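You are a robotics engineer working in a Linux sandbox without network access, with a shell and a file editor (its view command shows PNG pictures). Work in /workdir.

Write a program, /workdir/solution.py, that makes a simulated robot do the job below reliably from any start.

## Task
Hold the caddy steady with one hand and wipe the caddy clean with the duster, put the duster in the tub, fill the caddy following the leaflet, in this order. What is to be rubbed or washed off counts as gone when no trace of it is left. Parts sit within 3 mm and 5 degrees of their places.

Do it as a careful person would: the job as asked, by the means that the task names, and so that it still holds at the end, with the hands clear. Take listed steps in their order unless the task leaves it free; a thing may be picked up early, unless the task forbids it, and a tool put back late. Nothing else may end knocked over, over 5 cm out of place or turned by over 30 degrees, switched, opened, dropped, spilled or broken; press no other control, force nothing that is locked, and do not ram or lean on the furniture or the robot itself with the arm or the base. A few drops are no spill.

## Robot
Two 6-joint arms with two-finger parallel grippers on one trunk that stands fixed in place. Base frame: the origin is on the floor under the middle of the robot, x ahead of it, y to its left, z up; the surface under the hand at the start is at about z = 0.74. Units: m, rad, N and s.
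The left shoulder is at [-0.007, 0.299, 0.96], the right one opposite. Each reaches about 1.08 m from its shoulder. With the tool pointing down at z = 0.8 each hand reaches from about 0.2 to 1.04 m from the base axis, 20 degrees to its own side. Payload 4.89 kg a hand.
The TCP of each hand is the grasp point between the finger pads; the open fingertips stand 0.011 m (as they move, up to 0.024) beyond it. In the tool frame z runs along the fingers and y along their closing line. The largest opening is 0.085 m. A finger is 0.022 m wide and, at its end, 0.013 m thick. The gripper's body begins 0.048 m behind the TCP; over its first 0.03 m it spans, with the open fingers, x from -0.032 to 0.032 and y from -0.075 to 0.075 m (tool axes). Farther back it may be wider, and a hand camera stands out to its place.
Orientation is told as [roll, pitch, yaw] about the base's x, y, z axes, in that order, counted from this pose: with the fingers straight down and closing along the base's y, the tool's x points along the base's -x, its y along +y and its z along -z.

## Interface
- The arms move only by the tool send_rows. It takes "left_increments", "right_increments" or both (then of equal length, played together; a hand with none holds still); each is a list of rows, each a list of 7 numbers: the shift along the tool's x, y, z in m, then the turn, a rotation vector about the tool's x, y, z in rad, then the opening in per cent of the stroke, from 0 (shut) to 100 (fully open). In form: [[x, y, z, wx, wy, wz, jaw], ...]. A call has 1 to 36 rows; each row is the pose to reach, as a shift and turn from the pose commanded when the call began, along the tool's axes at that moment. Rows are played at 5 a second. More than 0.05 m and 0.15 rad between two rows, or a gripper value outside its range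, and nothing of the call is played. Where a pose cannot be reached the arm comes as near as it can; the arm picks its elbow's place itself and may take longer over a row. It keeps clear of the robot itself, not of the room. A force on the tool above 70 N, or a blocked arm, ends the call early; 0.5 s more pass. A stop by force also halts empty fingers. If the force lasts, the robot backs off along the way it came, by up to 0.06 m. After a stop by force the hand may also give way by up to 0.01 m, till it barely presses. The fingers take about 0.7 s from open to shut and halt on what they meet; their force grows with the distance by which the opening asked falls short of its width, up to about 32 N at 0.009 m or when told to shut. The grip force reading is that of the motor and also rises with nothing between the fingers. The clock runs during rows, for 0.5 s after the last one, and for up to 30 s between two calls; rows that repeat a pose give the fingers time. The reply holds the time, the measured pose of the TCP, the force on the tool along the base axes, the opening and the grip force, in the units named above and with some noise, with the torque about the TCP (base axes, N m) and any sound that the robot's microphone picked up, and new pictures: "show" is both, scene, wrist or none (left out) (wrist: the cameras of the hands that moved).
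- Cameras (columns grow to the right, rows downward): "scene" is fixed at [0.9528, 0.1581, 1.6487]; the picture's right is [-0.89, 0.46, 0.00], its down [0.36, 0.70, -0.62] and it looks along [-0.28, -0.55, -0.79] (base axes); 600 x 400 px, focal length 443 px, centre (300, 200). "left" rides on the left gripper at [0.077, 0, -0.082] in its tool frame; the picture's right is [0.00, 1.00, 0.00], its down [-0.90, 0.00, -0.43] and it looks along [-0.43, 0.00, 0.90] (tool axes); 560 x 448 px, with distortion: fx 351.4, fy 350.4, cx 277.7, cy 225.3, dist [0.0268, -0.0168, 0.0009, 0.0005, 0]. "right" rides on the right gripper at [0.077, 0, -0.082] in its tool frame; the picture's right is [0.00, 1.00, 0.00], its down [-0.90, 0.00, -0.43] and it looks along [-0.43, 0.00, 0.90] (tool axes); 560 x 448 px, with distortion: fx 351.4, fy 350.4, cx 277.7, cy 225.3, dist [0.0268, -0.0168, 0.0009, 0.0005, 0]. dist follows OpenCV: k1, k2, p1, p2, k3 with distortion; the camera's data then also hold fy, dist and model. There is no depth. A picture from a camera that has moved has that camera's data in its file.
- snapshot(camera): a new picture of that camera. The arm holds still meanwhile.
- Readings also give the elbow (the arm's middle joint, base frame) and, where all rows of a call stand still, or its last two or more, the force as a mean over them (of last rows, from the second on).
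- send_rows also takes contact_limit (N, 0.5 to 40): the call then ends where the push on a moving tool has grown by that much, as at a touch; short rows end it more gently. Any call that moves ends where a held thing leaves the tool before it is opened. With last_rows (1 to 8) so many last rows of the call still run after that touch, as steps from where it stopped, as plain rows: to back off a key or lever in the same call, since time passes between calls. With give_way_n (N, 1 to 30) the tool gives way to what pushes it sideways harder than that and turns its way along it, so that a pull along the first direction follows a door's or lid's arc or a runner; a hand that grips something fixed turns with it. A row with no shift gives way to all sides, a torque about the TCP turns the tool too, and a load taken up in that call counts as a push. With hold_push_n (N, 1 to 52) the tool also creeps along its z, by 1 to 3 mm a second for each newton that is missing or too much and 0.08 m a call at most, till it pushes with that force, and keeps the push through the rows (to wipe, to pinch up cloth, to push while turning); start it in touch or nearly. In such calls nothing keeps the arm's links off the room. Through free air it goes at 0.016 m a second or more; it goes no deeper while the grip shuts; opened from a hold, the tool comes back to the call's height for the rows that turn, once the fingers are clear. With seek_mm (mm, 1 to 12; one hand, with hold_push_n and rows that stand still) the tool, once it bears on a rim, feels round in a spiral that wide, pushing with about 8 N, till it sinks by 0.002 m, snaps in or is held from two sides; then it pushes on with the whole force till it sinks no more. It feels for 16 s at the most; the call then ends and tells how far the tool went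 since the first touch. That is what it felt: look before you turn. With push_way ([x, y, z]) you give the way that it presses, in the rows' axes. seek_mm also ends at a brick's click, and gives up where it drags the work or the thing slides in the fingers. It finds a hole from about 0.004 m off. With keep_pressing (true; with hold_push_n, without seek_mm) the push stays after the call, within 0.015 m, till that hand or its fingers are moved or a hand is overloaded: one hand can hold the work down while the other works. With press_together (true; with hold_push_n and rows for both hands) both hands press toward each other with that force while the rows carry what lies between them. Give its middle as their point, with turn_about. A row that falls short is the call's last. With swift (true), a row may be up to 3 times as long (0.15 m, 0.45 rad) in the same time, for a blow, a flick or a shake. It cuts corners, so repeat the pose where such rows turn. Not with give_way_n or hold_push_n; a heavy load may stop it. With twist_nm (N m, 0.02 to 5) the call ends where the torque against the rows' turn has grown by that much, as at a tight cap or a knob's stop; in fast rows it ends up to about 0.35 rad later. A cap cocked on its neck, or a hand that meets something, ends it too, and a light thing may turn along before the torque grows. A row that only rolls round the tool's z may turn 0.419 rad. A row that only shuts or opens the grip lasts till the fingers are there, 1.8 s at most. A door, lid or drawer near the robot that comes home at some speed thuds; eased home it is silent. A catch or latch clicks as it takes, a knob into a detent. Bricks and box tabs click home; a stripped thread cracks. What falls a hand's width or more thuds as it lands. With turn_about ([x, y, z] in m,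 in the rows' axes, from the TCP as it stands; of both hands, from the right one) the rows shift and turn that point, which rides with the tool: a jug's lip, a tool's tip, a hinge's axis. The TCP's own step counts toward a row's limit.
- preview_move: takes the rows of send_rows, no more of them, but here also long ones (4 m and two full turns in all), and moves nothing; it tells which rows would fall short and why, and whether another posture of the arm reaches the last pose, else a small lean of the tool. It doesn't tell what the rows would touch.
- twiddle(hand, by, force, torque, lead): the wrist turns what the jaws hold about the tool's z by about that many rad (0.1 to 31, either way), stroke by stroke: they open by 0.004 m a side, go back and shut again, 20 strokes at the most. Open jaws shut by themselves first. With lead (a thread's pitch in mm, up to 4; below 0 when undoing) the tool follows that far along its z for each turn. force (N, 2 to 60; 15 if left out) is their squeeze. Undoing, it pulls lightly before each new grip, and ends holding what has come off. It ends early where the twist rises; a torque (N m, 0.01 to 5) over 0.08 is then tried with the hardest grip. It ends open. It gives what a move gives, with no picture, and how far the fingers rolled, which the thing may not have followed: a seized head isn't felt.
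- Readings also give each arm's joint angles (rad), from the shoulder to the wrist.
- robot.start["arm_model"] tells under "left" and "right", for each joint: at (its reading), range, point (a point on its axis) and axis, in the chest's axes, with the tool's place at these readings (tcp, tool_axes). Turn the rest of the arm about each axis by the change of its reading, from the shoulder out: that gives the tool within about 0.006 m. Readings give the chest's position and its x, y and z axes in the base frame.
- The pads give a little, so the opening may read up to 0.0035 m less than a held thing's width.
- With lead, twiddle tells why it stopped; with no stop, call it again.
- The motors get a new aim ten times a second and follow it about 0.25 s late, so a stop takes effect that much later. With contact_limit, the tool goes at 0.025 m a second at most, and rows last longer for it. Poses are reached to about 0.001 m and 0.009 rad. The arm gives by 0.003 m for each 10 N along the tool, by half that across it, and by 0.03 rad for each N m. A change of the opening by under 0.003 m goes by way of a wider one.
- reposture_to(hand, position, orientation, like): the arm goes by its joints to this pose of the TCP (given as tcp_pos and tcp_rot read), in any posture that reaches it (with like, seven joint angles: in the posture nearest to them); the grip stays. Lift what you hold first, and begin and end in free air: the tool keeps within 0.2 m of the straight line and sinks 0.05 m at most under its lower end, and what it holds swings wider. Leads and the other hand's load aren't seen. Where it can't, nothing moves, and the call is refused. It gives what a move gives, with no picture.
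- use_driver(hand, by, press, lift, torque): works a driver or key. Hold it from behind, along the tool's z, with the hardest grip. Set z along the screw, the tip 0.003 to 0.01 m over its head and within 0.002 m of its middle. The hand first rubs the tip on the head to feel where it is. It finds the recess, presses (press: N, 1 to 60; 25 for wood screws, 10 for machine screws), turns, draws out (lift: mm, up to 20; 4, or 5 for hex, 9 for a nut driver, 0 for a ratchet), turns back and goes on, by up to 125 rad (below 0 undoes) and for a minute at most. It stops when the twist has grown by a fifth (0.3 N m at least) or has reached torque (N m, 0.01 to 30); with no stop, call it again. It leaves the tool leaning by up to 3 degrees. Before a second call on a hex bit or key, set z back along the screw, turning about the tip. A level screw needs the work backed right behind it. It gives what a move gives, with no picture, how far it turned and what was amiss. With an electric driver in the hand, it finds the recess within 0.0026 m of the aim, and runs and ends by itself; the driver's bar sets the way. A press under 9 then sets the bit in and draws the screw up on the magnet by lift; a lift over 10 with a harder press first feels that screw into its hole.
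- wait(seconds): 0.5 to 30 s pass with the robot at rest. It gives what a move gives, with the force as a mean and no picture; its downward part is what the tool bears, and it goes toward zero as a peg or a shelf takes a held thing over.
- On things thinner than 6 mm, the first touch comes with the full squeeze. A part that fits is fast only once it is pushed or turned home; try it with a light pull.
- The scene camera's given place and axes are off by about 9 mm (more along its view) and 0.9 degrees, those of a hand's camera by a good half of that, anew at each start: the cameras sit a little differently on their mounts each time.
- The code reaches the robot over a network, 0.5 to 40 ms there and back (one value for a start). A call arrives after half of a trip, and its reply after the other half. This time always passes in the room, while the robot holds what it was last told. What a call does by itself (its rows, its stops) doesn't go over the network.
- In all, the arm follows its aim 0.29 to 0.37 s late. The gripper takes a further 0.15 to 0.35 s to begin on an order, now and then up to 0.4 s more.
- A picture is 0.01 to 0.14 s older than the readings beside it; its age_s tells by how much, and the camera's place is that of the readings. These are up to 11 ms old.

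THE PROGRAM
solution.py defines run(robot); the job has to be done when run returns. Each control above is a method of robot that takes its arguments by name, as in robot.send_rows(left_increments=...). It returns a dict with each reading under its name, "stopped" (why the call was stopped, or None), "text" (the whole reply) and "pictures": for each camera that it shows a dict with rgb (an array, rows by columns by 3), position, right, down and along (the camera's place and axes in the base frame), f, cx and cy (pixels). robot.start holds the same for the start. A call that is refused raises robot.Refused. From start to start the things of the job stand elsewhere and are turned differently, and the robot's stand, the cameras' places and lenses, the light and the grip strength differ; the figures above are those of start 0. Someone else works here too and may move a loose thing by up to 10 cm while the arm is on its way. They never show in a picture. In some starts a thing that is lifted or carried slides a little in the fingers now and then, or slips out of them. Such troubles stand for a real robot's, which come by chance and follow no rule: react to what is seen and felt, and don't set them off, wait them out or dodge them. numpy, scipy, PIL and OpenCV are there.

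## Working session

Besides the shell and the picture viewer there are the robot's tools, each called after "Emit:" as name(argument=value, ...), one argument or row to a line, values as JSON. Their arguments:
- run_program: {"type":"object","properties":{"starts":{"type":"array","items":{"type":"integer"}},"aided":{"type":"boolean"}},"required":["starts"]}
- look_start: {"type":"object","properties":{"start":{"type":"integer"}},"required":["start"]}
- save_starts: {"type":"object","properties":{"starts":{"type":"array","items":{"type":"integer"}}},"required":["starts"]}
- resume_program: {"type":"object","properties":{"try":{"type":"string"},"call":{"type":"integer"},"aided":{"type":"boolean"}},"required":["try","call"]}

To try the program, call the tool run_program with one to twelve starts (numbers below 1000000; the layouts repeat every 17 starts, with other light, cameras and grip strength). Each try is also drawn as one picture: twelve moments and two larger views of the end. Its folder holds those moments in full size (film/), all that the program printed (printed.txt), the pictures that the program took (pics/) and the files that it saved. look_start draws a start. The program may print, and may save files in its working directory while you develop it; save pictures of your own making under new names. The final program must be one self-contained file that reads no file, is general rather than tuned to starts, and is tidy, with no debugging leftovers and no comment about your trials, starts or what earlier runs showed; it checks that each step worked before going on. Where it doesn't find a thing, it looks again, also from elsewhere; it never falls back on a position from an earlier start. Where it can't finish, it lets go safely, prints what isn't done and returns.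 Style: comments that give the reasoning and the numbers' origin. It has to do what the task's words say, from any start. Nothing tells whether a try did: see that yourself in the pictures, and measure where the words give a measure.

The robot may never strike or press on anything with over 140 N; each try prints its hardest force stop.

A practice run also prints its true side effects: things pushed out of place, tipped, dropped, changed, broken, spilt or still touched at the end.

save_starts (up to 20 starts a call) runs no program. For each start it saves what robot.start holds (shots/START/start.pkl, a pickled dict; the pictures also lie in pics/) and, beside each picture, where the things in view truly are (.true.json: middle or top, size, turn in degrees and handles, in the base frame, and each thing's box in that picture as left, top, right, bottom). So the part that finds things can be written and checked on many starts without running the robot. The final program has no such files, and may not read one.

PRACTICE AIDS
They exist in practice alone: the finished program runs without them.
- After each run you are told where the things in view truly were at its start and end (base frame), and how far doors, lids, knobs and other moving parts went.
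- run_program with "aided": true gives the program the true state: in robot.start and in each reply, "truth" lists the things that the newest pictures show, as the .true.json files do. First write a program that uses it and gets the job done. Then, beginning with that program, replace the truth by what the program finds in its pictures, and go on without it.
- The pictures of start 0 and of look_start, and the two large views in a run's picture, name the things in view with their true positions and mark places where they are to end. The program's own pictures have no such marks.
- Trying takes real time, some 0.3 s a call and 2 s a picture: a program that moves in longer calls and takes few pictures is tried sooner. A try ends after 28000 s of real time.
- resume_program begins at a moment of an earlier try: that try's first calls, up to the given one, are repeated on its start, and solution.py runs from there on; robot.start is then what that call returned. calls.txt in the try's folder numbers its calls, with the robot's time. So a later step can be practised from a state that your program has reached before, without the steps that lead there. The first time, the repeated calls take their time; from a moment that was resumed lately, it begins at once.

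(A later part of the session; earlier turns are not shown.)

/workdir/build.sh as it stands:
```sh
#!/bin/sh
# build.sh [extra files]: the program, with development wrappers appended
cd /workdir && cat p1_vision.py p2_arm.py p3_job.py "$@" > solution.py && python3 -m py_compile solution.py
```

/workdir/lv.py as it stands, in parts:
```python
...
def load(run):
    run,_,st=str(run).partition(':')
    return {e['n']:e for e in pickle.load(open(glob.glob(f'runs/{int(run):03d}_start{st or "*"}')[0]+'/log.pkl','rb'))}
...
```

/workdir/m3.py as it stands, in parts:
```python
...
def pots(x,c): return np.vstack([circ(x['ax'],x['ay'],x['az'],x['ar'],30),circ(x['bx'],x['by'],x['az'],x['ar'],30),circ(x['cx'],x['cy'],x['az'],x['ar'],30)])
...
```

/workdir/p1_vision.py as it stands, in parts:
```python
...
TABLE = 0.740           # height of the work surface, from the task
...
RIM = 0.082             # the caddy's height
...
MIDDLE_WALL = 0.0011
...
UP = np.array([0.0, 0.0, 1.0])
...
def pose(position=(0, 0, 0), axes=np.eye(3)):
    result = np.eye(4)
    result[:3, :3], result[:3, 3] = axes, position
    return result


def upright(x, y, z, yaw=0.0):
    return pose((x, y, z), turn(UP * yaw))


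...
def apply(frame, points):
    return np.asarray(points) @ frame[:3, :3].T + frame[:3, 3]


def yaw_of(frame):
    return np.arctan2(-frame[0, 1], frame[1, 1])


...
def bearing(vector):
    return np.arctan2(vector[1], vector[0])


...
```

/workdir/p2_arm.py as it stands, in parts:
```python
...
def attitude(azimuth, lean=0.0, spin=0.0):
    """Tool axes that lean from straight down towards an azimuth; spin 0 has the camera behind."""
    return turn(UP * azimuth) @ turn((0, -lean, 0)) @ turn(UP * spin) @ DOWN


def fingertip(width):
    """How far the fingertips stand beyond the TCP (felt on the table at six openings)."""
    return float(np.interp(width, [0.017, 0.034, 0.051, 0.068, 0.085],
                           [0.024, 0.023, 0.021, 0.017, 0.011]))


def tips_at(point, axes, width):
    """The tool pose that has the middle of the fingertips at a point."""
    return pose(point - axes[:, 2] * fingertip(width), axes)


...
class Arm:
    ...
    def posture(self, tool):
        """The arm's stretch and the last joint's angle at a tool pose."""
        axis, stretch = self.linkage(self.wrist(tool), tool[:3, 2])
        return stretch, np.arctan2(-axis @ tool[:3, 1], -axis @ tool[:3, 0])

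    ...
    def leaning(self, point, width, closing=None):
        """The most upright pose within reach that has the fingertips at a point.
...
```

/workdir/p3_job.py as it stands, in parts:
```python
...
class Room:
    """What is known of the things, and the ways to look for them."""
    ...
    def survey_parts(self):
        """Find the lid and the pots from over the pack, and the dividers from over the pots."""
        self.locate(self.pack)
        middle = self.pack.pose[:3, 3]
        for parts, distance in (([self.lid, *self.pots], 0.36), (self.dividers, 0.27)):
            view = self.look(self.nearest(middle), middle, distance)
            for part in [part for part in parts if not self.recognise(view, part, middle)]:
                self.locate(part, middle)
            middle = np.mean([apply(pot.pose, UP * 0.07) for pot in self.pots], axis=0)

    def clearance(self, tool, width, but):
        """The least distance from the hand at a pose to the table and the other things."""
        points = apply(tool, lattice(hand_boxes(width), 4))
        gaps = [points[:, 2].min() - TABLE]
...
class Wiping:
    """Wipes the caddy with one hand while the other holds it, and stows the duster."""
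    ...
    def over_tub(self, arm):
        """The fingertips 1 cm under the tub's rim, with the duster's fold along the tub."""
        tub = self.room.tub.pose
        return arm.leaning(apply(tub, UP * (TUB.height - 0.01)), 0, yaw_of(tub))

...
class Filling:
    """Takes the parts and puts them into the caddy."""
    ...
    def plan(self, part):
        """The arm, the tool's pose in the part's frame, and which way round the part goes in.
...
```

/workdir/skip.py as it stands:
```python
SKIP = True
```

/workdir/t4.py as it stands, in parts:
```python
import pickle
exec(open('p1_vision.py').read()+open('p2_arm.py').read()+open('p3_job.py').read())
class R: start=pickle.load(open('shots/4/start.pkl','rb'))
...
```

```bash
cd /workdir && python3 - <<'E'
s=open('p3_job.py').read()
s=s.replace("""            middle = np.mean([apply(pot.pose, UP * 0.07) for pot in self.pots], axis=0)
""","""            middle = np.mean([apply(pot.pose, UP * 0.07) for pot in self.pots], axis=0)
        # The right divider goes into the right slot, which the right arm can reach.
        self.dividers[0].pose, self.dividers[1].pose = sorted(
            (divider.pose for divider in self.dividers), key=lambda frame: bearing(frame[:3, 3]))
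""")
open('p3_job.py','w').write(s)
E
cat > t11.py <<'E'
import pickle,json
exec(open('/workdir/p1_vision.py').read()+open('/workdir/p2_arm.py').read()+open('/workdir/p3_job.py').read())
import time
def world(s):
    class R: start=pickle.load(open(f'/workdir/shots/{s}/start.pkl','rb'))
    T=json.load(open(f'/workdir/shots/{s}/pics/000_scene.true.json'))['things']
    room=Room(R); ds=iter(room.dividers[::-1])
    M={'caddy':room.caddy,'tissue pack':room.pack,'slotted lid':room.lid,'toothpick pot':room.pots[0],'stirrer pot':room.pots[1],'sugar pot':room.pots[2]}
    for t in T:
        if t['name']=='duster': room.duster.pose=pose([*t['centre'][:2],TABLE]); continue
        if t['name']=='duster tub': room.tub.pose=upright(*t['top'][:2],TABLE,np.radians(t['yaw']+90)); continue
        th=next(ds) if t['name']=='pocket divider' else M.get(t['name'])
        if th: th.pose=upright(*t['centre'][:2],t['foot_top_z'][0],np.radians(t['yaw']+90))
    return room
if __name__=='__main__':
  for s in range(17):
    room=world(s); dus=room.duster.pose[:3,3]
    F=Filling(room); W=Wiping(room); out=[]; t0=time.time()
    for p in room.parts:
        if p.pose is None: out.append('-'); continue
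        try:
            arm,grip,flip=F.plan(p); out.append(f"{arm.name[0]}{np.degrees(np.arccos(-grip[2,2])):.0f}/{1000*(p.shape.height-apply(grip,UP*fingertip(p.width))[2]):.0f}"+('f' if abs(yaw_of(flip))>.1 else ''))
        except Setback: out.append('FAIL')
        p.pose=room.caddy.pose@p.goal
    L,Rr=room.arms
    hs=[round(Rr.posture(room.caddy.pose@tips_at((MIDDLE_WALL,0.006,RIM-.027),attitude(np.pi/2,l),0.005)@pose((0,0,-b)))[0],3) for l in (.45,.75) for b in (0,.085)]
    ln=lambda t: None if t is None else round(np.degrees(np.arccos(min(1,-t[2,2]))))
    print(s,out,'hold',hs,'pinch',ln(L.leaning(dus,.06)),ln(Rr.leaning(dus,.06)),'tub',ln(W.over_tub(L)),ln(W.over_tub(Rr)),'%.1fs'%(time.time()-t0))
E
python3 t11.py
```

```text
0 ['r0/16', 'r0/16', 'r0/16', 'r0/8', 'r0/15', 'r0/15', 'r0/15'] hold [0.467, 0.458, 0.425, 0.395] pinch 21 0 tub None 2 6.4s
1 ['r14/16', 'l22/16', 'l0/16', 'l0/8', 'r4/15', 'l2/15', 'l24/15'] hold [0.772, 0.76, 0.737, 0.708] pinch 0 None tub 0 None 4.5s
2 ['r12/16', 'l20/16', 'l0/16', 'l0/8', 'r2/15', 'l0/15', 'l22/15'] hold [0.763, 0.742, 0.719, 0.674] pinch 0 None tub 0 None 4.9s
3 ['r14/16', 'l20/16', 'l0/16', 'l0/8', 'r4/15', 'l2/15', 'l20/15'] hold [0.786, 0.77, 0.747, 0.712] pinch 0 None tub 0 None 4.2s
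4 ['r12/16', 'l20/16', 'l0/16', 'l0/8', 'r4/15', 'l0/15', 'l22/15'] hold [0.795, 0.785, 0.763, 0.738] pinch 0 None tub 2 None 4.8s
5 ['r12/16', 'l20/16', 'l0/16', 'l0/8', 'r2/15', 'l0/15', 'l22/15'] hold [0.765, 0.743, 0.721, 0.675] pinch 0 None tub 0 None 4.7s
6 ['r18/16', 'l20/16', 'l0/16', 'l0/8', 'r8/15', 'l0/15', 'l22/15'] hold [0.816, 0.806, 0.783, 0.759] pinch 0 None tub 0 None 4.7s
7 ['r12/16', 'l20/16f', 'l0/16', 'l0/8', 'r2/15', 'l0/15', 'r18/15'] hold [0.79, 0.787, 0.766, 0.754] pinch 0 None tub 0 None 5.3s
8 ['r14/16', 'l20/16', 'l0/16', 'l0/8', 'r6/15', 'l0/15', 'l22/15'] hold [0.807, 0.797, 0.774, 0.748] pinch 0 None tub 0 None 5.0s
9 ['r0/16', 'r0/16', 'r0/16', 'r0/8', 'r0/15', 'r0/15', 'r0/15'] hold [0.455, 0.442, 0.409, 0.371] pinch 21 0 tub None 7 6.4s
10 ['r14/16', 'l22/16', 'l0/16', 'l0/8', 'r4/15', 'l2/15', 'l24/15'] hold [0.782, 0.767, 0.744, 0.71] pinch 0 None tub 0 None 4.5s
11 ['r12/16', 'l20/16', 'l0/16', 'l0/8', 'r2/15', 'l0/15', 'l22/15'] hold [0.763, 0.739, 0.717, 0.668] pinch 0 None tub 0 None 5.0s
12 ['r12/16', 'l20/16f', 'l0/16', 'l0/8', 'r4/15', 'l0/15', 'r18/15'] hold [0.806, 0.805, 0.785, 0.776] pinch 0 None tub 0 None 5.0s
13 ['r12/16', 'l20/16', 'l0/16', 'l0/8', 'r2/15', 'l0/15', 'l22/15'] hold [0.758, 0.736, 0.714, 0.669] pinch 0 None tub 0 None 4.4s
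14 ['r12/16', 'l20/16', 'l0/16', 'l0/8', 'r2/15', 'l0/15', 'l22/15'] hold [0.752, 0.734, 0.711, 0.672] pinch 0 None tub 0 None 4.5s
15 ['r16/16', 'l22/16', 'l0/16', 'l0/8', 'r6/15', 'l2/15', 'l22/15'] hold [0.757, 0.736, 0.713, 0.668] pinch 0 None tub 0 None 4.3s
16 ['r0/16', 'r0/16', 'r0/16', 'r0/8', 'r0/15', 'r0/15', 'r0/15'] hold [0.43, 0.414, 0.38, 0.334] pinch 21 0 tub None 7 6.1s
```

```bash
cd /workdir && ./build.sh dev.py skip.py
```

```text
(no output)
```

Emit:
run_program(
  starts=[1,2,3,6,7,9],
  aided=true,
)

```text
start 1: the program ran to its end; ended at 185 s after 86 calls; force stops 0; side effects: caddy divider0 is still touched; picture: runs/011_start1/film.png
truly, at the start (base frame, m): caddy middle [0.752, 0.224, 0.781], turned -88.0 degrees; duster middle [0.724, 0.524, 0.747]; duster tub top [0.923, 0.45, 0.744], turned -89.0 degrees; pocket divider middle [0.963, 0.008, 0.783], turned -90.0 degrees; pocket divider middle [0.963, -0.078, 0.783], turned -90.0 degrees; tissue pack middle [0.776, -0.035, 0.778], turned -89.0 degrees; slotted lid middle [0.685, -0.036, 0.76], turned -89.0 degrees; sugar pot middle [0.888, -0.124, 0.797], turned -90.0 degrees; stirrer pot middle [0.886, 0.052, 0.797], turned -90.0 degrees; toothpick pot middle [0.887, -0.036, 0.797], turned -90.0 degrees; tissue tray middle [0.729, -0.036, 0.746], turned -89.0 degrees
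truly, at the end (base frame, m): caddy middle [0.752, 0.225, 0.781], turned -89.0 degrees; duster middle [0.724, 0.524, 0.747]; duster tub top [0.923, 0.45, 0.744], turned -89.0 degrees; pocket divider middle [0.613, 0.262, 0.994], turned 1.0 degrees; pocket divider middle [0.722, 0.187, 0.782], turned 1.0 degrees; tissue pack middle [0.776, -0.035, 0.778], turned -89.0 degrees; slotted lid middle [0.685, -0.036, 0.76], turned -89.0 degrees; sugar pot middle [0.888, -0.124, 0.797], turned -90.0 degrees; stirrer pot middle [0.886, 0.052, 0.797], turned -90.0 degrees; toothpick pot middle [0.887, -0.036, 0.797], turned -90.0 degrees; tissue tray middle [0.729, -0.036, 0.746], turned -89.0 degrees
sup 1.00 sh 0.81 col 0.78 w 1.00 sp 0.41
[ 178.5  302s c84]   fit v30 fit divider (722.3 262.8 824.2 | 0.2 1.0 91.4) d (24.9 -0.2 -2.9 | -0.0 -16.2 -0.1) sup 1.00 sh 0.81 col 0.75 w 1.00 sp 0.41
[ 178.5  302s c84]   fit v30 fit divider (722.3 265.0 826.1 | 0.2 -3.6 91.3) d (-11.3 0.0 -0.1 | 0.1 13.6 -0.2) sup 0.94 sh 0.78 col 0.78 w 0.94 sp 0.67
[ 178.5  302s c84]   fit v30 fit divider (722.3 262.9 824.4 | 0.2 0.7 91.3) d (-5.0 -0.0 -2.4 | 0.1 9.2 -0.1) sup 1.00 sh 0.81 col 0.79 w 1.00 sp 0.42
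[ 178.5  302s c84]   fit v30 fit divider (722.3 262.9 824.3 | 0.2 0.8 91.4) d (3.9 -0.1 -2.3 | 0.1 0.8 -0.1) sup 1.00 sh 0.81 col 0.78 w 1.00 sp 0.41
[ 178.5  302s c84]   fit v30 fit divider (722.3 262.8 824.3 | 0.2 0.9 91.4) d (12.7 -0.1 -0.9 | 0.0 -7.7 -0.1) sup 1.00 sh 0.81 col 0.75 w 1.00 sp 0.41
[ 178.5  302s c84]   fit v30 fit divider (722.6 256.2 823.2 | 0.2 9.8 91.5) d (15.2 -0.4 -1.1 | -0.1 -7.4 -0.0) sup 0.63 sh 0.84 col 0.68 w 0.63 sp 0.66
[ 178.5  302s c84]   fit v30 fit divider (722.3 262.9 824.3 | 0.2 0.7 91.3) d (-6.3 -0.0 3.5 | 0.1 9.3 -0.1) sup 1.00 sh 0.81 col 0.80 w 1.00 sp 0.42
[ 178.5  302s c84]   fit v30 fit divider (722.3 262.9 824.3 | 0.2 0.8 91.4) d (1.8 -0.1 3.3 | 0.1 0.8 -0.1) sup 1.00 sh 0.81 col 0.78 w 1.00 sp 0.41
[ 178.5  302s c84]   fit v30 fit divider (722.3 262.8 824.2 | 0.2 0.9 91.4) d (9.8 -0.1 4.3 | 0.0 -7.7 -0.1) sup 1.00 sh 0.81 col 0.75 w 1.00 sp 0.40
[ 178.5  303s c84]   fit v30 fit divider (722.7 254.5 823.1 | 0.2 12.4 91.6) d (9.9 -0.4 3.0 | -0.0 -4.8 0.0) sup 0.59 sh 0.84 col 0.61 w 0.59 sp 0.73
[ 178.5  303s c84]   fit v30 recognise caddy (752.2 225.7 740.0 | 0.0 0.0 1.2) d (-0.0 0.3 0.0 | 0.0 0.0 0.0) sup 0.57 sh 0.32 col 1.00 w 0.57 sp 0.64
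[ 178.5  303s c84]   sight v30 caddy
[ 178.5  303s c84] seek_caddy left
[ 185.1  312s c86]   truth pocket divider off [ 0. -0.  1.] yaw 1.0 tilt 1
[ 185.1  312s c86]   fit v31 recognise caddy (752.8 225.4 740.0 | 0.0 0.0 1.3) d (0.5 -0.0 0.0 | 0.0 0.0 0.1) sup 0.94 sh 0.46 col 1.00 w 0.94 sp 0.16
Setback: the divider could not be lined up
Traceback (most recent call last):
  File "solution.py", line 1382, in run
    try: _run(_Robot(robot))
         ~~~~^^^^^^^^^^^^^^^
  File "solution.py", line 1307, in run
    while steps and attempt(steps[0][1]):
                    ~~~~~~~^^^^^^^^^^^^^
  File "solution.py", line 1293, in attempt
    step()
    ~~~~^^
  File "solution.py", line 1278, in fill
    raise RuntimeError('still holding')
RuntimeError: still holding
[ 185.1  312s c86] end

start 2: the program ran to its end; ended at 206 s after 99 calls; force stops 0; side effects: caddy tissues is still touched; picture: runs/011_start2/film.png
truly, at the start (base frame, m): caddy middle [0.741, 0.253, 0.781], turned -103.0 degrees; duster middle [0.724, 0.524, 0.747]; duster tub top [0.922, 0.483, 0.744], turned -94.0 degrees; pocket divider middle [0.953, 0.008, 0.783], turned -90.0 degrees; pocket divider middle [0.953, -0.078, 0.783], turned -90.0 degrees; tissue pack middle [0.777, -0.035, 0.778], turned -90.0 degrees; slotted lid middle [0.686, -0.035, 0.76], turned -90.0 degrees; sugar pot middle [0.877, -0.123, 0.797], turned -90.0 degrees; stirrer pot middle [0.877, 0.053, 0.797], turned -90.0 degrees; toothpick pot middle [0.877, -0.035, 0.797], turned -90.0 degrees; tissue tray middle [0.73, -0.035, 0.746], turned -90.0 degrees
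truly, at the end (base frame, m): caddy middle [0.741, 0.253, 0.781], turned -103.0 degrees; duster middle [0.724, 0.524, 0.747]; duster tub top [0.922, 0.483, 0.744], turned -94.0 degrees; pocket divider middle [0.72, 0.295, 0.782], turned -13.0 degrees; pocket divider middle [0.702, 0.223, 0.782], turned -13.0 degrees; tissue pack middle [0.879, 0.223, 0.985], turned -103.0 degrees; slotted lid middle [0.686, -0.035, 0.76], turned -90.0 degrees; sugar pot middle [0.877, -0.123, 0.797], turned -90.0 degrees; stirrer pot middle [0.877, 0.053, 0.797], turned -90.0 degrees; toothpick pot middle [0.877, -0.035, 0.797], turned -90.0 degrees; caddy leaflet middle [1.143, 0.355, 0.873], turned -87.0 degrees; tub middle [0.922, 0.483, 0.767], turned -94.0 degrees; pot tray middle [0.905, -0.035, 0.75], turned -90.0 degrees; tissue tray middle [0.73, -0.035, 0.746], turned -90.0 degrees
1.] yaw -103.0 tilt 0
[ 192.1  260s c89]   fit v28 fit tissue pack (770.4 245.9 864.5 | 0.1 -0.1 -13.4) d (0.1 0.1 0.2 | -0.1 -0.0 0.0) sup 0.83 sh 0.70 col 0.87 w 0.83 sp 0.21
[ 192.1  260s c89]   fit v28 recognise caddy (740.6 253.3 740.0 | 0.0 0.0 -13.2) d (0.3 0.0 0.0 | 0.0 0.0 0.1) sup 0.58 sh 0.18 col 1.00 w 0.41 sp 10.00
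[ 192.1  261s c89]   sight v28 caddy
[ 192.1  261s c89] seek_caddy left
[ 195.1  266s c91]   truth tissue pack off [1. 0. 0.] yaw -103.0 tilt 0
[ 195.1  266s c91]   fit v29 recognise caddy (740.7 253.3 740.0 | 0.0 0.0 -13.3) d (0.3 0.0 0.0 | 0.0 0.0 -0.0) sup 1.00 sh 0.62 col 1.00 w 1.00 sp 0.09
[ 197.7  271s c93]   truth tissue pack off [ 1. -0.  0.] yaw -103.0 tilt 0
[ 197.7  271s c93]   fit v30 fit tissue pack (771.3 245.0 860.7 | 0.1 -0.1 -13.4) d (-0.1 -0.1 -0.2 | -0.0 -0.0 -0.0) sup 0.75 sh 0.70 col 0.87 w 0.75 sp 0.21
[ 197.7  271s c93]   fit v30 recognise caddy (740.6 253.4 740.0 | 0.0 0.0 -13.1) d (-0.1 0.0 0.0 | 0.0 0.0 0.2) sup 0.60 sh 0.18 col 1.00 w 0.42 sp 10.00
[ 197.7  272s c93]   sight v30 caddy
[ 197.7  272s c93] seek_caddy left
[ 200.7  276s c95]   truth tissue pack off [-0. -1.  1.] yaw -103.0 tilt 0
[ 200.7  276s c95]   fit v31 recognise caddy (740.5 253.4 740.0 | 0.0 0.0 -13.3) d (-0.2 0.1 0.0 | 0.0 0.0 -0.0) sup 1.00 sh 0.60 col 1.00 w 1.00 sp 0.10
[ 203.3  280s c97]   truth tissue pack off [ 1. -0.  0.] yaw -103.0 tilt 0
[ 203.3  280s c97]   fit v32 fit tissue pack (772.1 248.4 863.5 | 0.1 -0.1 -13.4) d (-0.1 0.1 -0.0 | -0.0 0.0 0.0) sup 0.74 sh 0.70 col 0.85 w 0.74 sp 0.21
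[ 203.3  281s c97]   fit v32 recognise caddy (740.3 253.5 740.0 | 0.0 0.0 -13.2) d (-0.1 0.0 0.0 | 0.0 0.0 0.1) sup 0.58 sh 0.18 col 1.00 w 0.42 sp 10.00
[ 203.3  281s c97]   sight v32 caddy
[ 203.3  281s c97] seek_caddy left
[ 206.4  286s c99]   truth tissue pack off [0. 0. 0.] yaw -103.0 tilt 0
[ 206.4  286s c99]   fit v33 recognise caddy (740.2 253.2 740.0 | 0.0 0.0 -13.3) d (-0.2 -0.3 0.0 | 0.0 0.0 0.0) sup 1.00 sh 0.69 col 1.00 w 1.00 sp 0.08
Setback: the tissue pack could not be lined up
Traceback (most recent call last):
  File "solution.py", line 1382, in run
    try: _run(_Robot(robot))
         ~~~~^^^^^^^^^^^^^^^
  File "solution.py", line 1307, in run
    while steps and attempt(steps[0][1]):
                    ~~~~~~~^^^^^^^^^^^^^
  File "solution.py", line 1293, in attempt
    step()
    ~~~~^^
  File "solution.py", line 1278, in fill
    raise RuntimeError('still holding')
RuntimeError: still holding
[ 206.4  286s c99] end

start 3: the program ran to its end; ended at 160 s after 76 calls; force stops 0; side effects: caddy divider0 is still touched; picture: runs/011_start3/film.png
truly, at the start (base frame, m): caddy middle [0.748, 0.259, 0.781], turned -92.0 degrees; duster middle [0.724, 0.524, 0.747]; duster tub top [0.91, 0.463, 0.744], turned -89.0 degrees; pocket divider middle [0.962, 0.016, 0.783], turned -92.0 degrees; pocket divider middle [0.958, -0.07, 0.783], turned -92.0 degrees; tissue pack middle [0.777, -0.035, 0.778], turned -90.0 degrees; slotted lid middle [0.686, -0.035, 0.76], turned -90.0 degrees; sugar pot middle [0.881, -0.112, 0.797], turned -92.0 degrees; stirrer pot middle [0.888, 0.064, 0.797], turned -92.0 degrees; toothpick pot middle [0.884, -0.024, 0.797], turned -92.0 degrees; tissue tray middle [0.73, -0.035, 0.746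], turned -90.0 degrees; tub middle [0.91, 0.463, 0.767], turned -89.0 degrees; tea towel middle [0.754, 0.812, 0.758]
truly, at the end (base frame, m): caddy middle [0.749, 0.258, 0.781], turned -92.0 degrees; duster middle [0.724, 0.524, 0.747]; duster tub top [0.91, 0.463, 0.744], turned -89.0 degrees; pocket divider middle [0.719, 0.297, 0.885], turned -3.0 degrees; pocket divider middle [0.717, 0.222, 0.782], turned -2.0 degrees; tissue pack middle [0.777, -0.035, 0.778], turned -90.0 degrees; slotted lid middle [0.686, -0.035, 0.76], turned -90.0 degrees; sugar pot middle [0.881, -0.112, 0.797], turned -92.0 degrees; stirrer pot middle [0.888, 0.064, 0.797], turned -92.0 degrees; toothpick pot middle [0.885, -0.024, 0.797], turned -92.0 degrees; tub middle [0.91, 0.463, 0.767], turned -89.0 degrees; tissue tray middle [0.73, -0.035, 0.746], turned -90.0 degrees; caddy leaflet middle [1.111, 0.266, 0.873], turned -89.0 degrees; pot tray middle [0.913, -0.025, 0.75], turned -92.0 degrees
sup 0.64 sh 0.68 col 0.45 w 0.54 sp 0.74
[ 160.2  263s c76]   fit v27 fit divider (718.0 296.8 855.7 | 0.3 -1.4 87.9) d (-1.5 0.3 -5.8 | 0.1 7.2 0.0) sup 0.79 sh 0.72 col 0.46 w 0.67 sp 0.77
[ 160.2  263s c76]   fit v27 fit divider (718.0 296.4 855.2 | 0.3 -0.5 87.9) d (6.5 0.2 -5.4 | 0.0 -0.5 -0.0) sup 0.76 sh 0.72 col 0.53 w 0.71 sp 0.72
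[ 160.2  263s c76]   fit v27 fit divider (718.0 291.1 853.8 | 0.3 7.8 88.2) d (9.8 -0.2 -5.6 | -0.1 -0.8 0.2) sup 0.55 sh 0.74 col 0.59 w 0.55 sp 0.58
[ 160.2  263s c76]   fit v27 fit divider (718.0 291.0 853.7 | 0.3 8.5 88.1) d (18.0 -0.2 -3.2 | -0.1 -8.7 0.0) sup 0.55 sh 0.74 col 0.59 w 0.55 sp 0.61
[ 160.2  263s c76]   fit v27 fit divider (718.0 297.5 856.3 | 0.3 -3.1 87.9) d (-9.5 0.3 1.0 | 0.1 14.1 0.0) sup 0.72 sh 0.71 col 0.52 w 0.66 sp 1.00
[ 160.2  263s c76]   fit v27 fit divider (718.0 296.7 855.6 | 0.3 -1.2 87.9) d (-2.8 0.3 -0.0 | 0.1 7.5 0.0) sup 0.76 sh 0.72 col 0.52 w 0.69 sp 0.76
[ 160.2  263s c76]   fit v27 fit divider (718.0 296.3 855.1 | 0.3 -0.3 87.9) d (4.4 0.2 0.1 | 0.0 -0.2 -0.1) sup 0.72 sh 0.72 col 0.51 w 0.66 sp 0.71
[ 160.2  263s c76]   fit v27 fit divider (718.0 291.1 853.7 | 0.3 8.0 88.1) d (6.9 -0.1 -0.4 | -0.1 -0.6 0.1) sup 0.59 sh 0.74 col 0.60 w 0.59 sp 0.62
[ 160.2  263s c76]   fit v27 fit divider (718.0 291.1 853.5 | 0.3 8.6 88.1) d (14.6 -0.2 1.4 | -0.1 -8.5 0.0) sup 0.57 sh 0.75 col 0.59 w 0.56 sp 0.69
[ 160.2  263s c76]   fit v27 fit divider (717.9 297.6 845.8 | 0.3 -2.7 87.7) d (-12.8 0.4 -3.1 | 0.1 14.5 -0.1) sup 0.62 sh 0.81 col 0.82 w 0.62 sp 0.48
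[ 160.2  263s c76]   fit v27 fit divider (717.8 293.8 850.4 | 0.4 4.4 87.7) d (7.2 0.1 2.0 | 0.1 -4.2 -0.2) sup 0.66 sh 0.77 col 0.63 w 0.66 sp 0.57
[ 160.2  263s c76]   fit v27 fit divider (717.8 293.8 850.3 | 0.5 4.7 87.7) d (14.4 0.1 3.9 | 0.1 -12.5 -0.4) sup 0.66 sh 0.78 col 0.62 w 0.66 sp 0.57
[ 160.2  264s c76]   fit v27 recognise caddy (747.6 257.7 740.0 | 0.0 0.0 -2.2) d (-0.7 0.0 0.0 | 0.0 0.0 -0.1) sup 0.71 sh 0.42 col 0.97 w 0.71 sp 0.24
Setback: the divider could not be lined up
Traceback (most recent call last):
  File "solution.py", line 1382, in run
    try: _run(_Robot(robot))
         ~~~~^^^^^^^^^^^^^^^
  File "solution.py", line 1307, in run
    while steps and attempt(steps[0][1]):
                    ~~~~~~~^^^^^^^^^^^^^
  File "solution.py", line 1293, in attempt
    step()
    ~~~~^^
  File "solution.py", line 1278, in fill
    raise RuntimeError('still holding')
RuntimeError: still holding
[ 160.2  264s c76] end

start 6: the program ran to its end; ended at 435 s after 198 calls; force stops 0; side effects: none; picture: runs/011_start6/film.png
truly, at the start (base frame, m): caddy middle [0.741, 0.289, 0.781], turned -81.0 degrees; duster middle [0.724, 0.524, 0.747]; duster tub top [0.92, 0.448, 0.744], turned -91.0 degrees; pocket divider middle [0.953, 0.008, 0.783], turned -90.0 degrees; pocket divider middle [0.953, -0.078, 0.783], turned -90.0 degrees; tissue pack middle [0.777, -0.035, 0.778], turned -90.0 degrees; slotted lid middle [0.686, -0.035, 0.76], turned -90.0 degrees; sugar pot middle [0.877, -0.123, 0.797], turned -90.0 degrees; stirrer pot middle [0.877, 0.053, 0.797], turned -90.0 degrees; toothpick pot middle [0.877, -0.035, 0.797], turned -90.0 degrees; tissue tray middle [0.73, -0.035, 0.746], turned -90.0 degrees
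truly, at the end (base frame, m): caddy middle [0.74, 0.289, 0.781], turned -82.0 degrees; duster middle [0.724, 0.524, 0.747]; duster tub top [0.92, 0.448, 0.744], turned -91.0 degrees; pocket divider middle [0.705, 0.321, 0.782], turned 8.0 degrees; pocket divider middle [0.716, 0.248, 0.782], turned 8.0 degrees; tissue pack middle [0.774, 0.296, 0.777], turned -82.0 degrees; slotted lid middle [0.772, 0.294, 0.823], turned -81.0 degrees; sugar pot middle [0.698, 0.355, 0.796], turned -81.0 degrees; stirrer pot middle [0.71, 0.285, 0.796], turned -81.0 degrees; toothpick pot middle [0.719, 0.21, 0.796], turned -81.0 degrees
]   fit v50 recognise green pot (877.4 -122.8 745.0 | 0.0 0.0 -0.4) d (-0.2 -0.2 0.0 | 0.0 0.0 0.0) sup 0.68 sh 1.00 col 0.71 w 0.68 sp 0.15
[ 392.1  498s c180]   fit v50 recognise green pot (878.1 -122.8 744.4 | 0.0 0.0 -2.2) d (0.5 -0.1 -0.6 | 0.0 0.0 -1.8) sup 0.70 sh 1.00 col 0.72 w 0.70 sp 0.37
[ 395.8  501s c182]   feel False err [ 0.9  0.1 -0.3] F [0.6, 0.1, -0.2]
[ 398.0  503s c183]   grip 0 0.0506 44.0
[ 399.3  505s c184] insert left 
[ 405.4  513s c187]   truth sugar pot off [-1. -0.  5.] yaw -81.0 tilt 0
[ 405.4  517s c187]   fit v51 recognise caddy (740.1 289.6 740.0 | 0.0 0.0 8.6) d (-0.3 -0.5 0.0 | 0.0 0.0 -0.0) sup 0.85 sh 0.28 col 1.00 w 0.85 sp 0.14
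[ 411.4  522s c188]   feel False err [1.9 0.7 1.1] F [0.2, 0.6, -1.2]
[ 412.5  525s c190]   truth sugar pot off [-0. -0.  5.] yaw -81.0 tilt 0
[ 412.5  525s c190]   fit v52 fit green pot (701.0 359.6 835.5 | -0.3 -0.5 9.0) d (-19.4 0.4 -0.7 | -0.0 8.5 0.2) sup 0.56 sh 0.88 col 0.28 w 0.38 sp 0.51
[ 412.5  525s c190]   fit v52 fit green pot (701.1 359.6 835.3 | -0.3 -0.5 9.0) d (-20.8 0.4 4.9 | -0.0 8.5 0.2) sup 0.55 sh 0.88 col 0.28 w 0.38 sp 0.51
[ 412.5  526s c190]   fit v52 fit green pot (701.5 359.6 834.9 | -0.1 -1.3 8.4) d (-21.8 0.3 10.2 | 0.1 7.7 -0.4) sup 0.58 sh 0.85 col 0.40 w 0.47 sp 0.53
[ 412.5  526s c190]   fit v52 fit green pot (701.1 359.6 835.2 | -0.3 -0.4 8.9) d (-10.3 0.4 8.6 | -0.1 -0.0 0.1) sup 0.57 sh 0.88 col 0.28 w 0.39 sp 0.52
[ 412.5  526s c190]   fit v52 fit green pot (701.1 359.6 835.1 | -0.4 -0.3 9.1) d (1.8 0.3 8.2 | -0.2 -8.5 0.3) sup 0.58 sh 0.88 col 0.28 w 0.39 sp 0.49
[ 412.5  527s c190]   fit v52 fit green pot (701.5 359.6 835.0 | -0.1 -1.4 8.5) d (-1.2 0.4 5.5 | 0.1 -1.0 -0.3) sup 0.56 sh 0.85 col 0.40 w 0.45 sp 0.52
[ 412.5  529s c190]   fit v52 recognise caddy (740.6 286.3 740.0 | 0.0 0.0 8.7) d (0.0 -3.4 0.0 | 0.0 0.0 0.0) sup 0.80 sh 0.24 col 1.00 w 0.79 sp 0.14
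[ 420.7  535s c192]   feel False err [-0.4 -0.5 -0.3] F [-0.9, 0.0, -1.2]
[ 424.9  540s c193]   feel False err [-0.8  0.5 -0.3] F [-0.6, 0.0, -0.8]
[ 426.2  541s c194]   grip 0.057999999999999996 0.0577 0.0
[ 430.6  545s c197]   fit v53 recognise caddy (740.4 289.9 740.0 | 0.0 0.0 8.6) d (0.4 3.6 0.0 | 0.0 0.0 -0.1) sup 0.88 sh 0.36 col 0.89 w 0.88 sp 0.11
[ 430.6  545s c197]   fit v53 misplacement green pot (698.5 355.8 743.5 | 0.0 0.0 8.6) d (-0.9 -2.8 0.0 | 0.0 0.0 -0.0) sup 0.81 sh 0.92 col 1.00 w 0.81 sp 0.11
   check green pot [-0.9 -2.8 -0. ] [ 0.  0. -0.] 0.81 0.92
[ 434.8  548s c198] end

start 7: the program ran to its end; ended at 174 s after 94 calls; force stops 0; side effects: caddy divider0 is still touched; picture: runs/011_start7/film.png
truly, at the start (base frame, m): caddy middle [0.728, 0.244, 0.781], turned -73.0 degrees; duster middle [0.724, 0.524, 0.747]; duster tub top [0.915, 0.483, 0.744], turned -91.0 degrees; pocket divider middle [0.953, 0.008, 0.783], turned -90.0 degrees; pocket divider middle [0.953, -0.078, 0.783], turned -90.0 degrees; tissue pack middle [0.777, -0.035, 0.778], turned -90.0 degrees; slotted lid middle [0.686, -0.035, 0.76], turned -90.0 degrees; sugar pot middle [0.877, -0.123, 0.797], turned -90.0 degrees; stirrer pot middle [0.877, 0.053, 0.797], turned -90.0 degrees; toothpick pot middle [0.877, -0.035, 0.797], turned -90.0 degrees; tissue tray middle [0.73, -0.035, 0.746], turned -90.0 degrees
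truly, at the end (base frame, m): caddy middle [0.728, 0.244, 0.781], turned -73.0 degrees; duster middle [0.724, 0.524, 0.747]; duster tub top [0.915, 0.483, 0.744], turned -91.0 degrees; pocket divider middle [0.791, 0.301, 0.991], turned -163.0 degrees; pocket divider middle [0.709, 0.2, 0.782], turned 17.0 degrees; tissue pack middle [0.777, -0.035, 0.778], turned -90.0 degrees; slotted lid middle [0.686, -0.035, 0.76], turned -90.0 degrees; sugar pot middle [0.877, -0.123, 0.797], turned -90.0 degrees; stirrer pot middle [0.877, 0.053, 0.797], turned -90.0 degrees; toothpick pot middle [0.877, -0.035, 0.797], turned -90.0 degrees; tub middle [0.915, 0.483, 0.767], turned -91.0 degrees; caddy leaflet middle [1.135, 0.288, 0.873], turned -84.0 degrees
1. -0.] yaw -164.0 tilt 0
[ 159.8  259s c83]   fit v30 recognise caddy (727.2 243.2 740.0 | 0.0 0.0 17.4) d (-0.2 -1.3 0.0 | 0.0 0.0 -0.1) sup 1.00 sh 0.66 col 1.00 w 1.00 sp 0.31
[ 162.3  264s c85]   truth pocket divider off [ 1.  1. -0.] yaw -164.0 tilt 0
[ 162.3  264s c85]   fit v31 fit divider (686.4 271.0 863.8 | -0.1 -0.4 -72.8) d (-0.0 0.3 0.4 | 0.0 -0.2 -0.0) sup 0.92 sh 0.81 col 0.98 w 0.92 sp 0.44
[ 162.3  265s c85]   fit v31 recognise caddy (727.2 244.0 740.0 | 0.0 0.0 17.5) d (0.2 0.8 0.0 | 0.0 0.0 0.1) sup 0.20 sh 0.43 col 1.00 w 0.20 sp 0.38
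[ 162.3  265s c85]   sight v31 caddy
[ 162.3  265s c85] seek_caddy left
[ 165.2  270s c87]   truth pocket divider off [ 1.  1. -1.] yaw -164.0 tilt 0
[ 165.2  270s c87]   fit v32 recognise caddy (727.1 243.4 740.0 | 0.0 0.0 17.4) d (-0.1 0.3 0.0 | 0.0 0.0 0.0) sup 1.00 sh 0.66 col 1.00 w 1.00 sp 0.31
[ 167.8  275s c89]   truth pocket divider off [ 1.  1. -1.] yaw -164.0 tilt 1
[ 167.8  275s c89]   fit v33 fit divider (686.9 270.9 863.8 | -0.2 0.1 -72.7) d (0.3 0.2 0.1 | -0.0 -0.1 0.1) sup 0.92 sh 0.81 col 0.97 w 0.92 sp 0.45
[ 167.8  275s c89]   fit v33 recognise caddy (727.2 244.1 740.0 | 0.0 0.0 17.5) d (0.3 0.6 0.0 | 0.0 0.0 0.1) sup 0.86 sh 0.39 col 1.00 w 0.86 sp 0.19
[ 169.9  278s c90]   feel False err [ 0.1 -0.8 -0.5] F [-0.2, 1.1, -0.6]
[ 170.9  281s c92]   truth pocket divider off [ 0.  1. -1.] yaw -163.0 tilt 0
[ 170.9  281s c92]   fit v34 fit divider (686.5 269.3 833.2 | 0.2 0.3 -72.1) d (-0.0 -0.5 -0.4 | -0.0 0.4 0.0) sup 0.94 sh 0.87 col 1.00 w 0.94 sp 0.40
[ 170.9  281s c92]   fit v34 recognise caddy (727.0 244.1 740.0 | 0.0 0.0 17.6) d (-0.1 0.1 0.0 | 0.0 0.0 0.1) sup 0.59 sh 0.49 col 1.00 w 0.59 sp 0.09
[ 170.9  281s c92]   sight v34 caddy
[ 170.9  281s c92] seek_caddy left
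[ 173.8  286s c94]   truth pocket divider off [ 0.  1. -0.] yaw -163.0 tilt 0
[ 173.8  286s c94]   fit v35 recognise caddy (727.2 243.1 740.0 | 0.0 0.0 17.4) d (-0.3 -0.9 0.0 | 0.0 0.0 -0.1) sup 1.00 sh 0.66 col 1.00 w 1.00 sp 0.31
Setback: the divider could not be lined up
Traceback (most recent call last):
  File "solution.py", line 1382, in run
    try: _run(_Robot(robot))
         ~~~~^^^^^^^^^^^^^^^
  File "solution.py", line 1307, in run
    while steps and attempt(steps[0][1]):
                    ~~~~~~~^^^^^^^^^^^^^
  File "solution.py", line 1293, in attempt
    step()
    ~~~~^^
  File "solution.py", line 1278, in fill
    raise RuntimeError('still holding')
RuntimeError: still holding
[ 173.8  286s c94] end

start 9: the program ran to its end; ended at 352 s after 157 calls; force stops 0; side effects: none; picture: runs/011_start9/film.png
truly, at the start (base frame, m): caddy middle [0.704, -0.332, 0.781], turned -137.0 degrees; duster middle [0.883, -0.141, 0.747]; duster tub top [0.975, -0.316, 0.744], turned -131.0 degrees; pocket divider middle [0.68, -0.668, 0.783], turned -135.0 degrees; pocket divider middle [0.619, -0.729, 0.783], turned -135.0 degrees; tissue pack middle [0.525, -0.574, 0.778], turned -135.0 degrees; slotted lid middle [0.461, -0.51, 0.76], turned -135.0 degrees; sugar pot middle [0.533, -0.707, 0.797], turned -135.0 degrees; stirrer pot middle [0.658, -0.582, 0.797], turned -135.0 degrees; toothpick pot middle [0.596, -0.645, 0.797], turned -135.0 degrees; tissue tray middle [0.492, -0.541, 0.746], turned -135.0 degrees; pot tray middle [0.615, -0.664, 0.75], turned -135.0 degrees
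truly, at the end (base frame, m): caddy middle [0.704, -0.332, 0.781], turned -137.0 degrees; duster middle [0.883, -0.141, 0.747]; duster tub top [0.975, -0.316, 0.744], turned -131.0 degrees; pocket divider middle [0.724, -0.271, 0.762], turned 133.0 degrees; pocket divider middle [0.656, -0.334, 0.782], turned -47.0 degrees; tissue pack middle [0.525, -0.574, 0.778], turned -135.0 degrees; slotted lid middle [0.461, -0.51, 0.76], turned -135.0 degrees; sugar pot middle [0.533, -0.707, 0.797], turned -135.0 degrees; stirrer pot middle [0.658, -0.582, 0.797], turned -135.0 degrees; toothpick pot middle [0.596, -0.645, 0.797], turned -135.0 degrees; tissue tray middle [0.492, -0.541, 0.746], turned -135.0 degrees; pot tray middle [0.615, -0.664, 0.75], turned -135.0 degrees
 (-6.1 -1.9 4.2 | 0.0 0.0 -1.0) sup 0.41 sh 1.00 col 0.95 w 0.41 sp 3.12
[ 271.2  388s c123]   sight v48 divider
[ 276.7  394s c125]   sight v49 divider
Setback: the divider was not found
[ 276.7  394s c125] locate divider
[ 276.7  394s c125] confirm divider 
[ 282.6  400s c127]   fit v50 recognise divider (681.0 -663.8 745.0 | 0.0 0.0 -44.7) d (-3.1 4.4 0.0 | 0.0 0.0 0.3) sup 0.22 sh 1.00 col 0.00 w 0.09 sp 0.46
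[ 282.6  400s c127]   fit v50 recognise divider (681.0 -663.9 744.8 | 0.0 0.0 -44.7) d (-3.0 4.4 -0.2 | 0.0 0.0 0.3) sup 0.22 sh 1.00 col 0.00 w 0.09 sp 4.96
[ 282.6  401s c127]   sight v50 divider
[ 285.3  405s c129]   sight v51 divider
[ 289.7  410s c131]   sight v52 divider
[ 297.1  416s c134]   sight v53 divider
[ 303.8  423s c137]   sight v54 divider
[ 309.4  429s c139]   sight v55 divider (836.7 44.2 745.0 | 0.0 0.0 -36.3) 0.44
[ 309.4  429s c139] confirm divider 
[ 312.9  432s c141]   fit v56 recognise divider (837.9 41.1 745.0 | 0.0 0.0 -36.4) d (2.7 -1.8 0.0 | 0.0 0.0 -0.1) sup 0.31 sh 1.00 col 0.63 w 0.31 sp 0.48
[ 312.9  433s c141]   fit v56 recognise divider (837.8 41.2 746.2 | 0.0 0.0 -37.1) d (2.6 -1.8 1.2 | 0.0 0.0 -0.8) sup 0.35 sh 1.00 col 0.64 w 0.35 sp 4.11
[ 312.9  433s c141]   sight v56 divider
[ 317.4  439s c143]   sight v57 divider (898.4 149.1 745.0 | 0.0 0.0 -45.1) 0.88 (922.8 154.3 745.0 | 0.0 0.0 -90.1) 0.42
[ 317.4  439s c143] confirm divider 
[ 321.2  443s c145]   fit v58 recognise divider (898.6 155.2 745.0 | 0.0 0.0 -41.0) d (-4.2 4.4 0.0 | 0.0 0.0 4.1) sup 0.19 sh 1.00 col 1.00 w 0.19 sp 1.64
[ 321.2  443s c145]   fit v58 recognise divider (895.6 155.2 748.4 | 0.0 0.0 -40.6) d (-6.4 2.3 3.4 | 0.0 0.0 4.5) sup 0.12 sh 1.00 col 1.00 w 0.12 sp 3.92
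[ 321.2  443s c145]   sight v58 divider
[ 321.2  443s c145] confirm divider 
[ 323.7  447s c147]   fit v59 recognise divider (946.0 152.5 745.0 | 0.0 0.0 -88.7) d (1.8 23.2 0.0 | 0.0 0.0 1.3) sup 0.14 sh 1.00 col 0.49 w 0.12 sp 3.84
[ 323.7  447s c147]   fit v59 recognise divider (939.3 153.0 746.8 | 0.0 0.0 -87.0) d (1.3 16.5 1.8 | 0.0 0.0 3.1) sup 0.15 sh 1.00 col 0.57 w 0.14 sp 6.50
[ 323.7  447s c147]   sight v59 divider
[ 329.6  454s c149]   sight v60 divider
[ 337.8  462s c152]   sight v61 divider
[ 342.1  467s c154]   sight v62 divider
[ 346.5  472s c156]   sight v63 divider
Setback: the divider was not found
Not done: put in the divider, put in the tissue pack, put in the lid, put in the purple pot, put in the orange pot, put in the green pot
[ 351.9  476s c157] end
```

```bash
cd /workdir; grep -v " fit divider" runs/011_start9/printed.txt | sed -n '30,100p' | cut -c1-200
```

```text
[  83.2  125s c32]   fit v13 recognise tissue pack (525.3 -574.4 745.0 | 0.0 0.0 -44.8) d (-0.4 -0.3 0.0 | 0.0 0.0 -0.1) sup 0.82 sh 1.00 col 1.00 w 0.82 sp 0.15
[  85.0  128s c34]   fit v14 recognise lid (466.1 -529.8 752.5 | 0.0 0.0 -45.0) d (-2.8 -0.4 0.0 | 0.0 0.0 0.2) sup 0.05 sh 1.00 col 0.53 w 0.05 sp 1.04
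[  85.0  128s c34]   fit v14 recognise lid (463.9 -522.5 766.1 | 0.0 0.0 -45.1) d (-9.5 3.1 13.6 | 0.0 0.0 0.1) sup 0.12 sh 1.00 col 0.53 w 0.11 sp 0.81
[  85.0  129s c34]   sight v14 lid (460.5 -510.2 752.5 | 0.0 0.0 -44.8) 0.99
[  85.0  129s c34]   sight v14 purple pot (596.4 -645.5 745.0 | 0.0 0.0 -47.2) 0.66
[  85.0  129s c34]   sight v14 orange pot (659.3 -582.8 745.0 | 0.0 0.0 -45.3) 0.73
[  85.0  129s c34]   sight v14 green pot (534.1 -707.6 745.0 | 0.0 0.0 -58.2) 0.71
[  88.5  135s c36]   sight v15 divider (680.3 -668.4 745.0 | 0.0 0.0 -45.7) 1.00 (619.6 -729.6 745.0 | 0.0 0.0 -44.9) 0.98
[  88.5  135s c36]   sight v15 divider (619.6 -729.6 745.0 | 0.0 0.0 -44.9) 0.98
[  88.5  135s c36] locate divider
[  88.5  135s c36] confirm divider 
[  91.6  140s c38]   fit v16 recognise divider (619.4 -729.6 745.0 | 0.0 0.0 -44.6) d (-0.1 -0.1 0.0 | 0.0 0.0 0.3) sup 0.98 sh 1.00 col 1.00 w 0.98 sp 0.16
[  91.6  140s c38] take divider
[  91.6  140s c38]   plan right grip (0.0 0.0 79.7 | 0.0 0.0 0.0) flip (0.0 0.0 0.0 | 0.0 0.0 0.0)
[  94.7  145s c40]   fit v17 recognise divider (619.4 -729.7 745.0 | 0.0 0.0 -45.2) d (0.0 -0.1 0.0 | 0.0 0.0 -0.6) sup 1.00 sh 1.00 col 1.00 w 1.00 sp 0.11
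[  98.1  149s c42]   feel False err [ 0.6 -0.9  0.2] F [0.3, 0.1, -0.4]
[ 100.3  151s c43]   grip 0 0.0563 21.0
[ 101.5  154s c44] insert right 
[ 106.2  163s c46]   truth pocket divider off [-1. -0. -0.] yaw -47.0 tilt 0
[ 106.2  163s c46]   fit v18 recognise caddy (704.1 -332.0 740.0 | 0.0 0.0 -46.8) d (-0.1 -0.1 0.0 | 0.0 0.0 0.1) sup 0.78 sh 0.66 col 1.00 w 0.78 sp 0.10
[ 108.4  166s c47]   feel False err [ 0.   0.2 -1. ] F [0.6, -0.8, 0.7]
[ 109.4  169s c49]   truth pocket divider off [-0. -0. -0.] yaw -47.0 tilt 0
[ 109.4  169s c49]   fit v19 recognise caddy (704.0 -331.9 740.0 | 0.0 0.0 -46.9) d (-0.1 -0.0 0.0 | 0.0 0.0 -0.0) sup 0.90 sh 0.69 col 1.00 w 0.90 sp 0.06
[ 112.8  173s c51]   feel False err [-0.3  0.6 -0. ] F [0.5, -0.6, 0.3]
[ 116.1  179s c52]   feel False err [ 0.5 -0.6  0.5] F [-1.0, 1.2, 0.8]
[ 117.8  181s c53]   grip 0.0635 0.0635 0.2
[ 122.2  187s c56]   fit v20 recognise caddy (704.0 -332.3 740.0 | 0.0 0.0 -46.8) d (0.3 -0.3 0.0 | 0.0 0.0 0.0) sup 0.84 sh 0.76 col 1.00 w 0.84 sp 0.06
[ 122.2  187s c56]   fit v20 misplacement divider (656.4 -335.1 743.5 | 0.0 0.0 43.1) d (0.4 -0.0 0.0 | 0.0 0.0 -0.1) sup 1.00 sh 0.30 col 1.00 w 1.00 sp 4.00
   check divider [ 0.   0.4 -0. ] [ 0.   0.  -0.1] 1.0 0.3
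[ 122.2  187s c56] locate divider
[ 122.2  187s c56] confirm divider 
[ 125.9  192s c58]   fit v21 recognise divider (680.4 -668.6 745.0 | 0.0 0.0 -44.8) d (0.2 -0.1 0.0 | 0.0 0.0 0.8) sup 0.98 sh 1.00 col 0.99 w 0.98 sp 0.17
[ 125.9  192s c58] take divider
[ 125.9  193s c58]   plan right grip (0.0 0.0 79.7 | 0.0 0.0 0.0) flip (0.0 0.0 0.0 | 0.0 0.0 0.0)
[ 129.4  197s c60]   fit v22 recognise divider (680.1 -669.1 745.0 | 0.0 0.0 -45.0) d (0.1 -0.6 0.0 | 0.0 0.0 -0.2) sup 1.00 sh 1.00 col 1.00 w 1.00 sp 0.11
[ 132.8  201s c62]   feel False err [0.9 0.8 0.5] F [-1.3, 0.0, -0.4]
[ 134.8  204s c63]   grip 0 0.0566 20.8
[ 136.1  206s c64] insert right 
[ 136.1  211s c65]   reply send_rows stopped in row 19 (right hand): the held thing left the tool; the commanded pose is now the measured one {'stopped in row 19 (right hand)': 'the held thing left th
Setback: the divider slipped out of the right hand
[ 140.3  211s c65] locate divider
[ 140.3  211s c65] confirm divider 
[ 145.0  218s c67]   fit v23 recognise divider (682.0 -662.7 745.0 | 0.0 0.0 -44.8) d (-3.2 5.9 0.0 | 0.0 0.0 0.2) sup 0.33 sh 1.00 col 0.00 w 0.13 sp 0.47
[ 145.0  218s c67]   fit v23 recognise divider (682.0 -662.7 744.8 | 0.0 0.0 -44.8) d (-3.1 5.9 -0.2 | 0.0 0.0 0.2) sup 0.33 sh 1.00 col 0.00 w 0.13 sp 4.96
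[ 145.0  219s c67]   sight v23 divider
[ 147.6  223s c69]   sight v24 divider
[ 152.0  230s c71]   sight v25 divider
[ 159.3  239s c74]   sight v26 divider
[ 166.1  248s c77]   sight v27 divider
[ 171.4  256s c79]   sight v28 divider
[ 175.8  261s c81]   sight v29 divider
[ 180.1  267s c83]   sight v30 divider (865.6 881.6 745.0 | 0.0 0.0 -21.6) 0.46
[ 180.1  267s c83] confirm divider 
[ 183.4  272s c85]   fit v31 recognise divider (864.5 879.0 745.0 | 0.0 0.0 -14.7) d (-0.0 -2.9 0.0 | 0.0 0.0 6.9) sup 0.32 sh 1.00 col 0.65 w 0.32 sp 0.53
[ 183.4  272s c85]   fit v31 recognise divider (864.3 878.9 745.7 | 0.0 0.0 -14.8) d (-0.2 -3.1 0.7 | 0.0 0.0 6.8) sup 0.31 sh 1.00 col 0.65 w 0.31 sp 3.16
[ 183.4  272s c85]   sight v31 divider
[ 192.3  283s c88]   sight v32 divider
[ 196.5  290s c90]   sight v33 divider (936.5 -585.1 745.0 | 0.0 0.0 -47.2) 0.51
[ 196.5  290s c90] confirm divider 
[ 200.1  295s c92]   fit v34 recognise divider (932.6 -582.5 745.0 | 0.0 0.0 -48.2) d (-4.6 -1.1 0.0 | 0.0 0.0 -1.0) sup 0.32 sh 1.00 col 1.00 w 0.32 sp 0.55
[ 200.1  295s c92]   fit v34 recognise divider (931.7 -582.9 745.8 | 0.0 0.0 -48.2) d (-4.9 -2.0 0.8 | 0.0 0.0 -1.0) sup 0.32 sh 1.00 col 1.00 w 0.32 sp 3.53
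[ 200.1  295s c92]   sight v34 divider
[ 205.7  303s c94]   sight v35 divider
Setback: the divider was not found
[ 205.7  303s c94] locate divider
[ 205.7  303s c94] confirm divider 
[ 211.5  309s c96]   fit v36 recognise divider (681.8 -663.0 745.0 | 0.0 0.0 -44.9) d (-3.1 5.5 0.0 | 0.0 0.0 0.1) sup 0.26 sh 1.00 col 0.00 w 0.10 sp 0.35
[ 211.5  310s c96]   fit v36 recognise divider (683.7 -661.1 744.9 | 0.0 0.0 -44.8) d (-3.1 8.2 -0.1 | 0.0 0.0 0.2) sup 0.28 sh 1.00 col 0.00 w 0.11 sp 4.96
[ 211.5  310s c96]   sight v36 divider
[ 214.1  315s c98]   sight v37 divider (890.9 -624.3 745.0 | 0.0 0.0 -48.5) 0.41
[ 214.1  315s c98] confirm divider 
```

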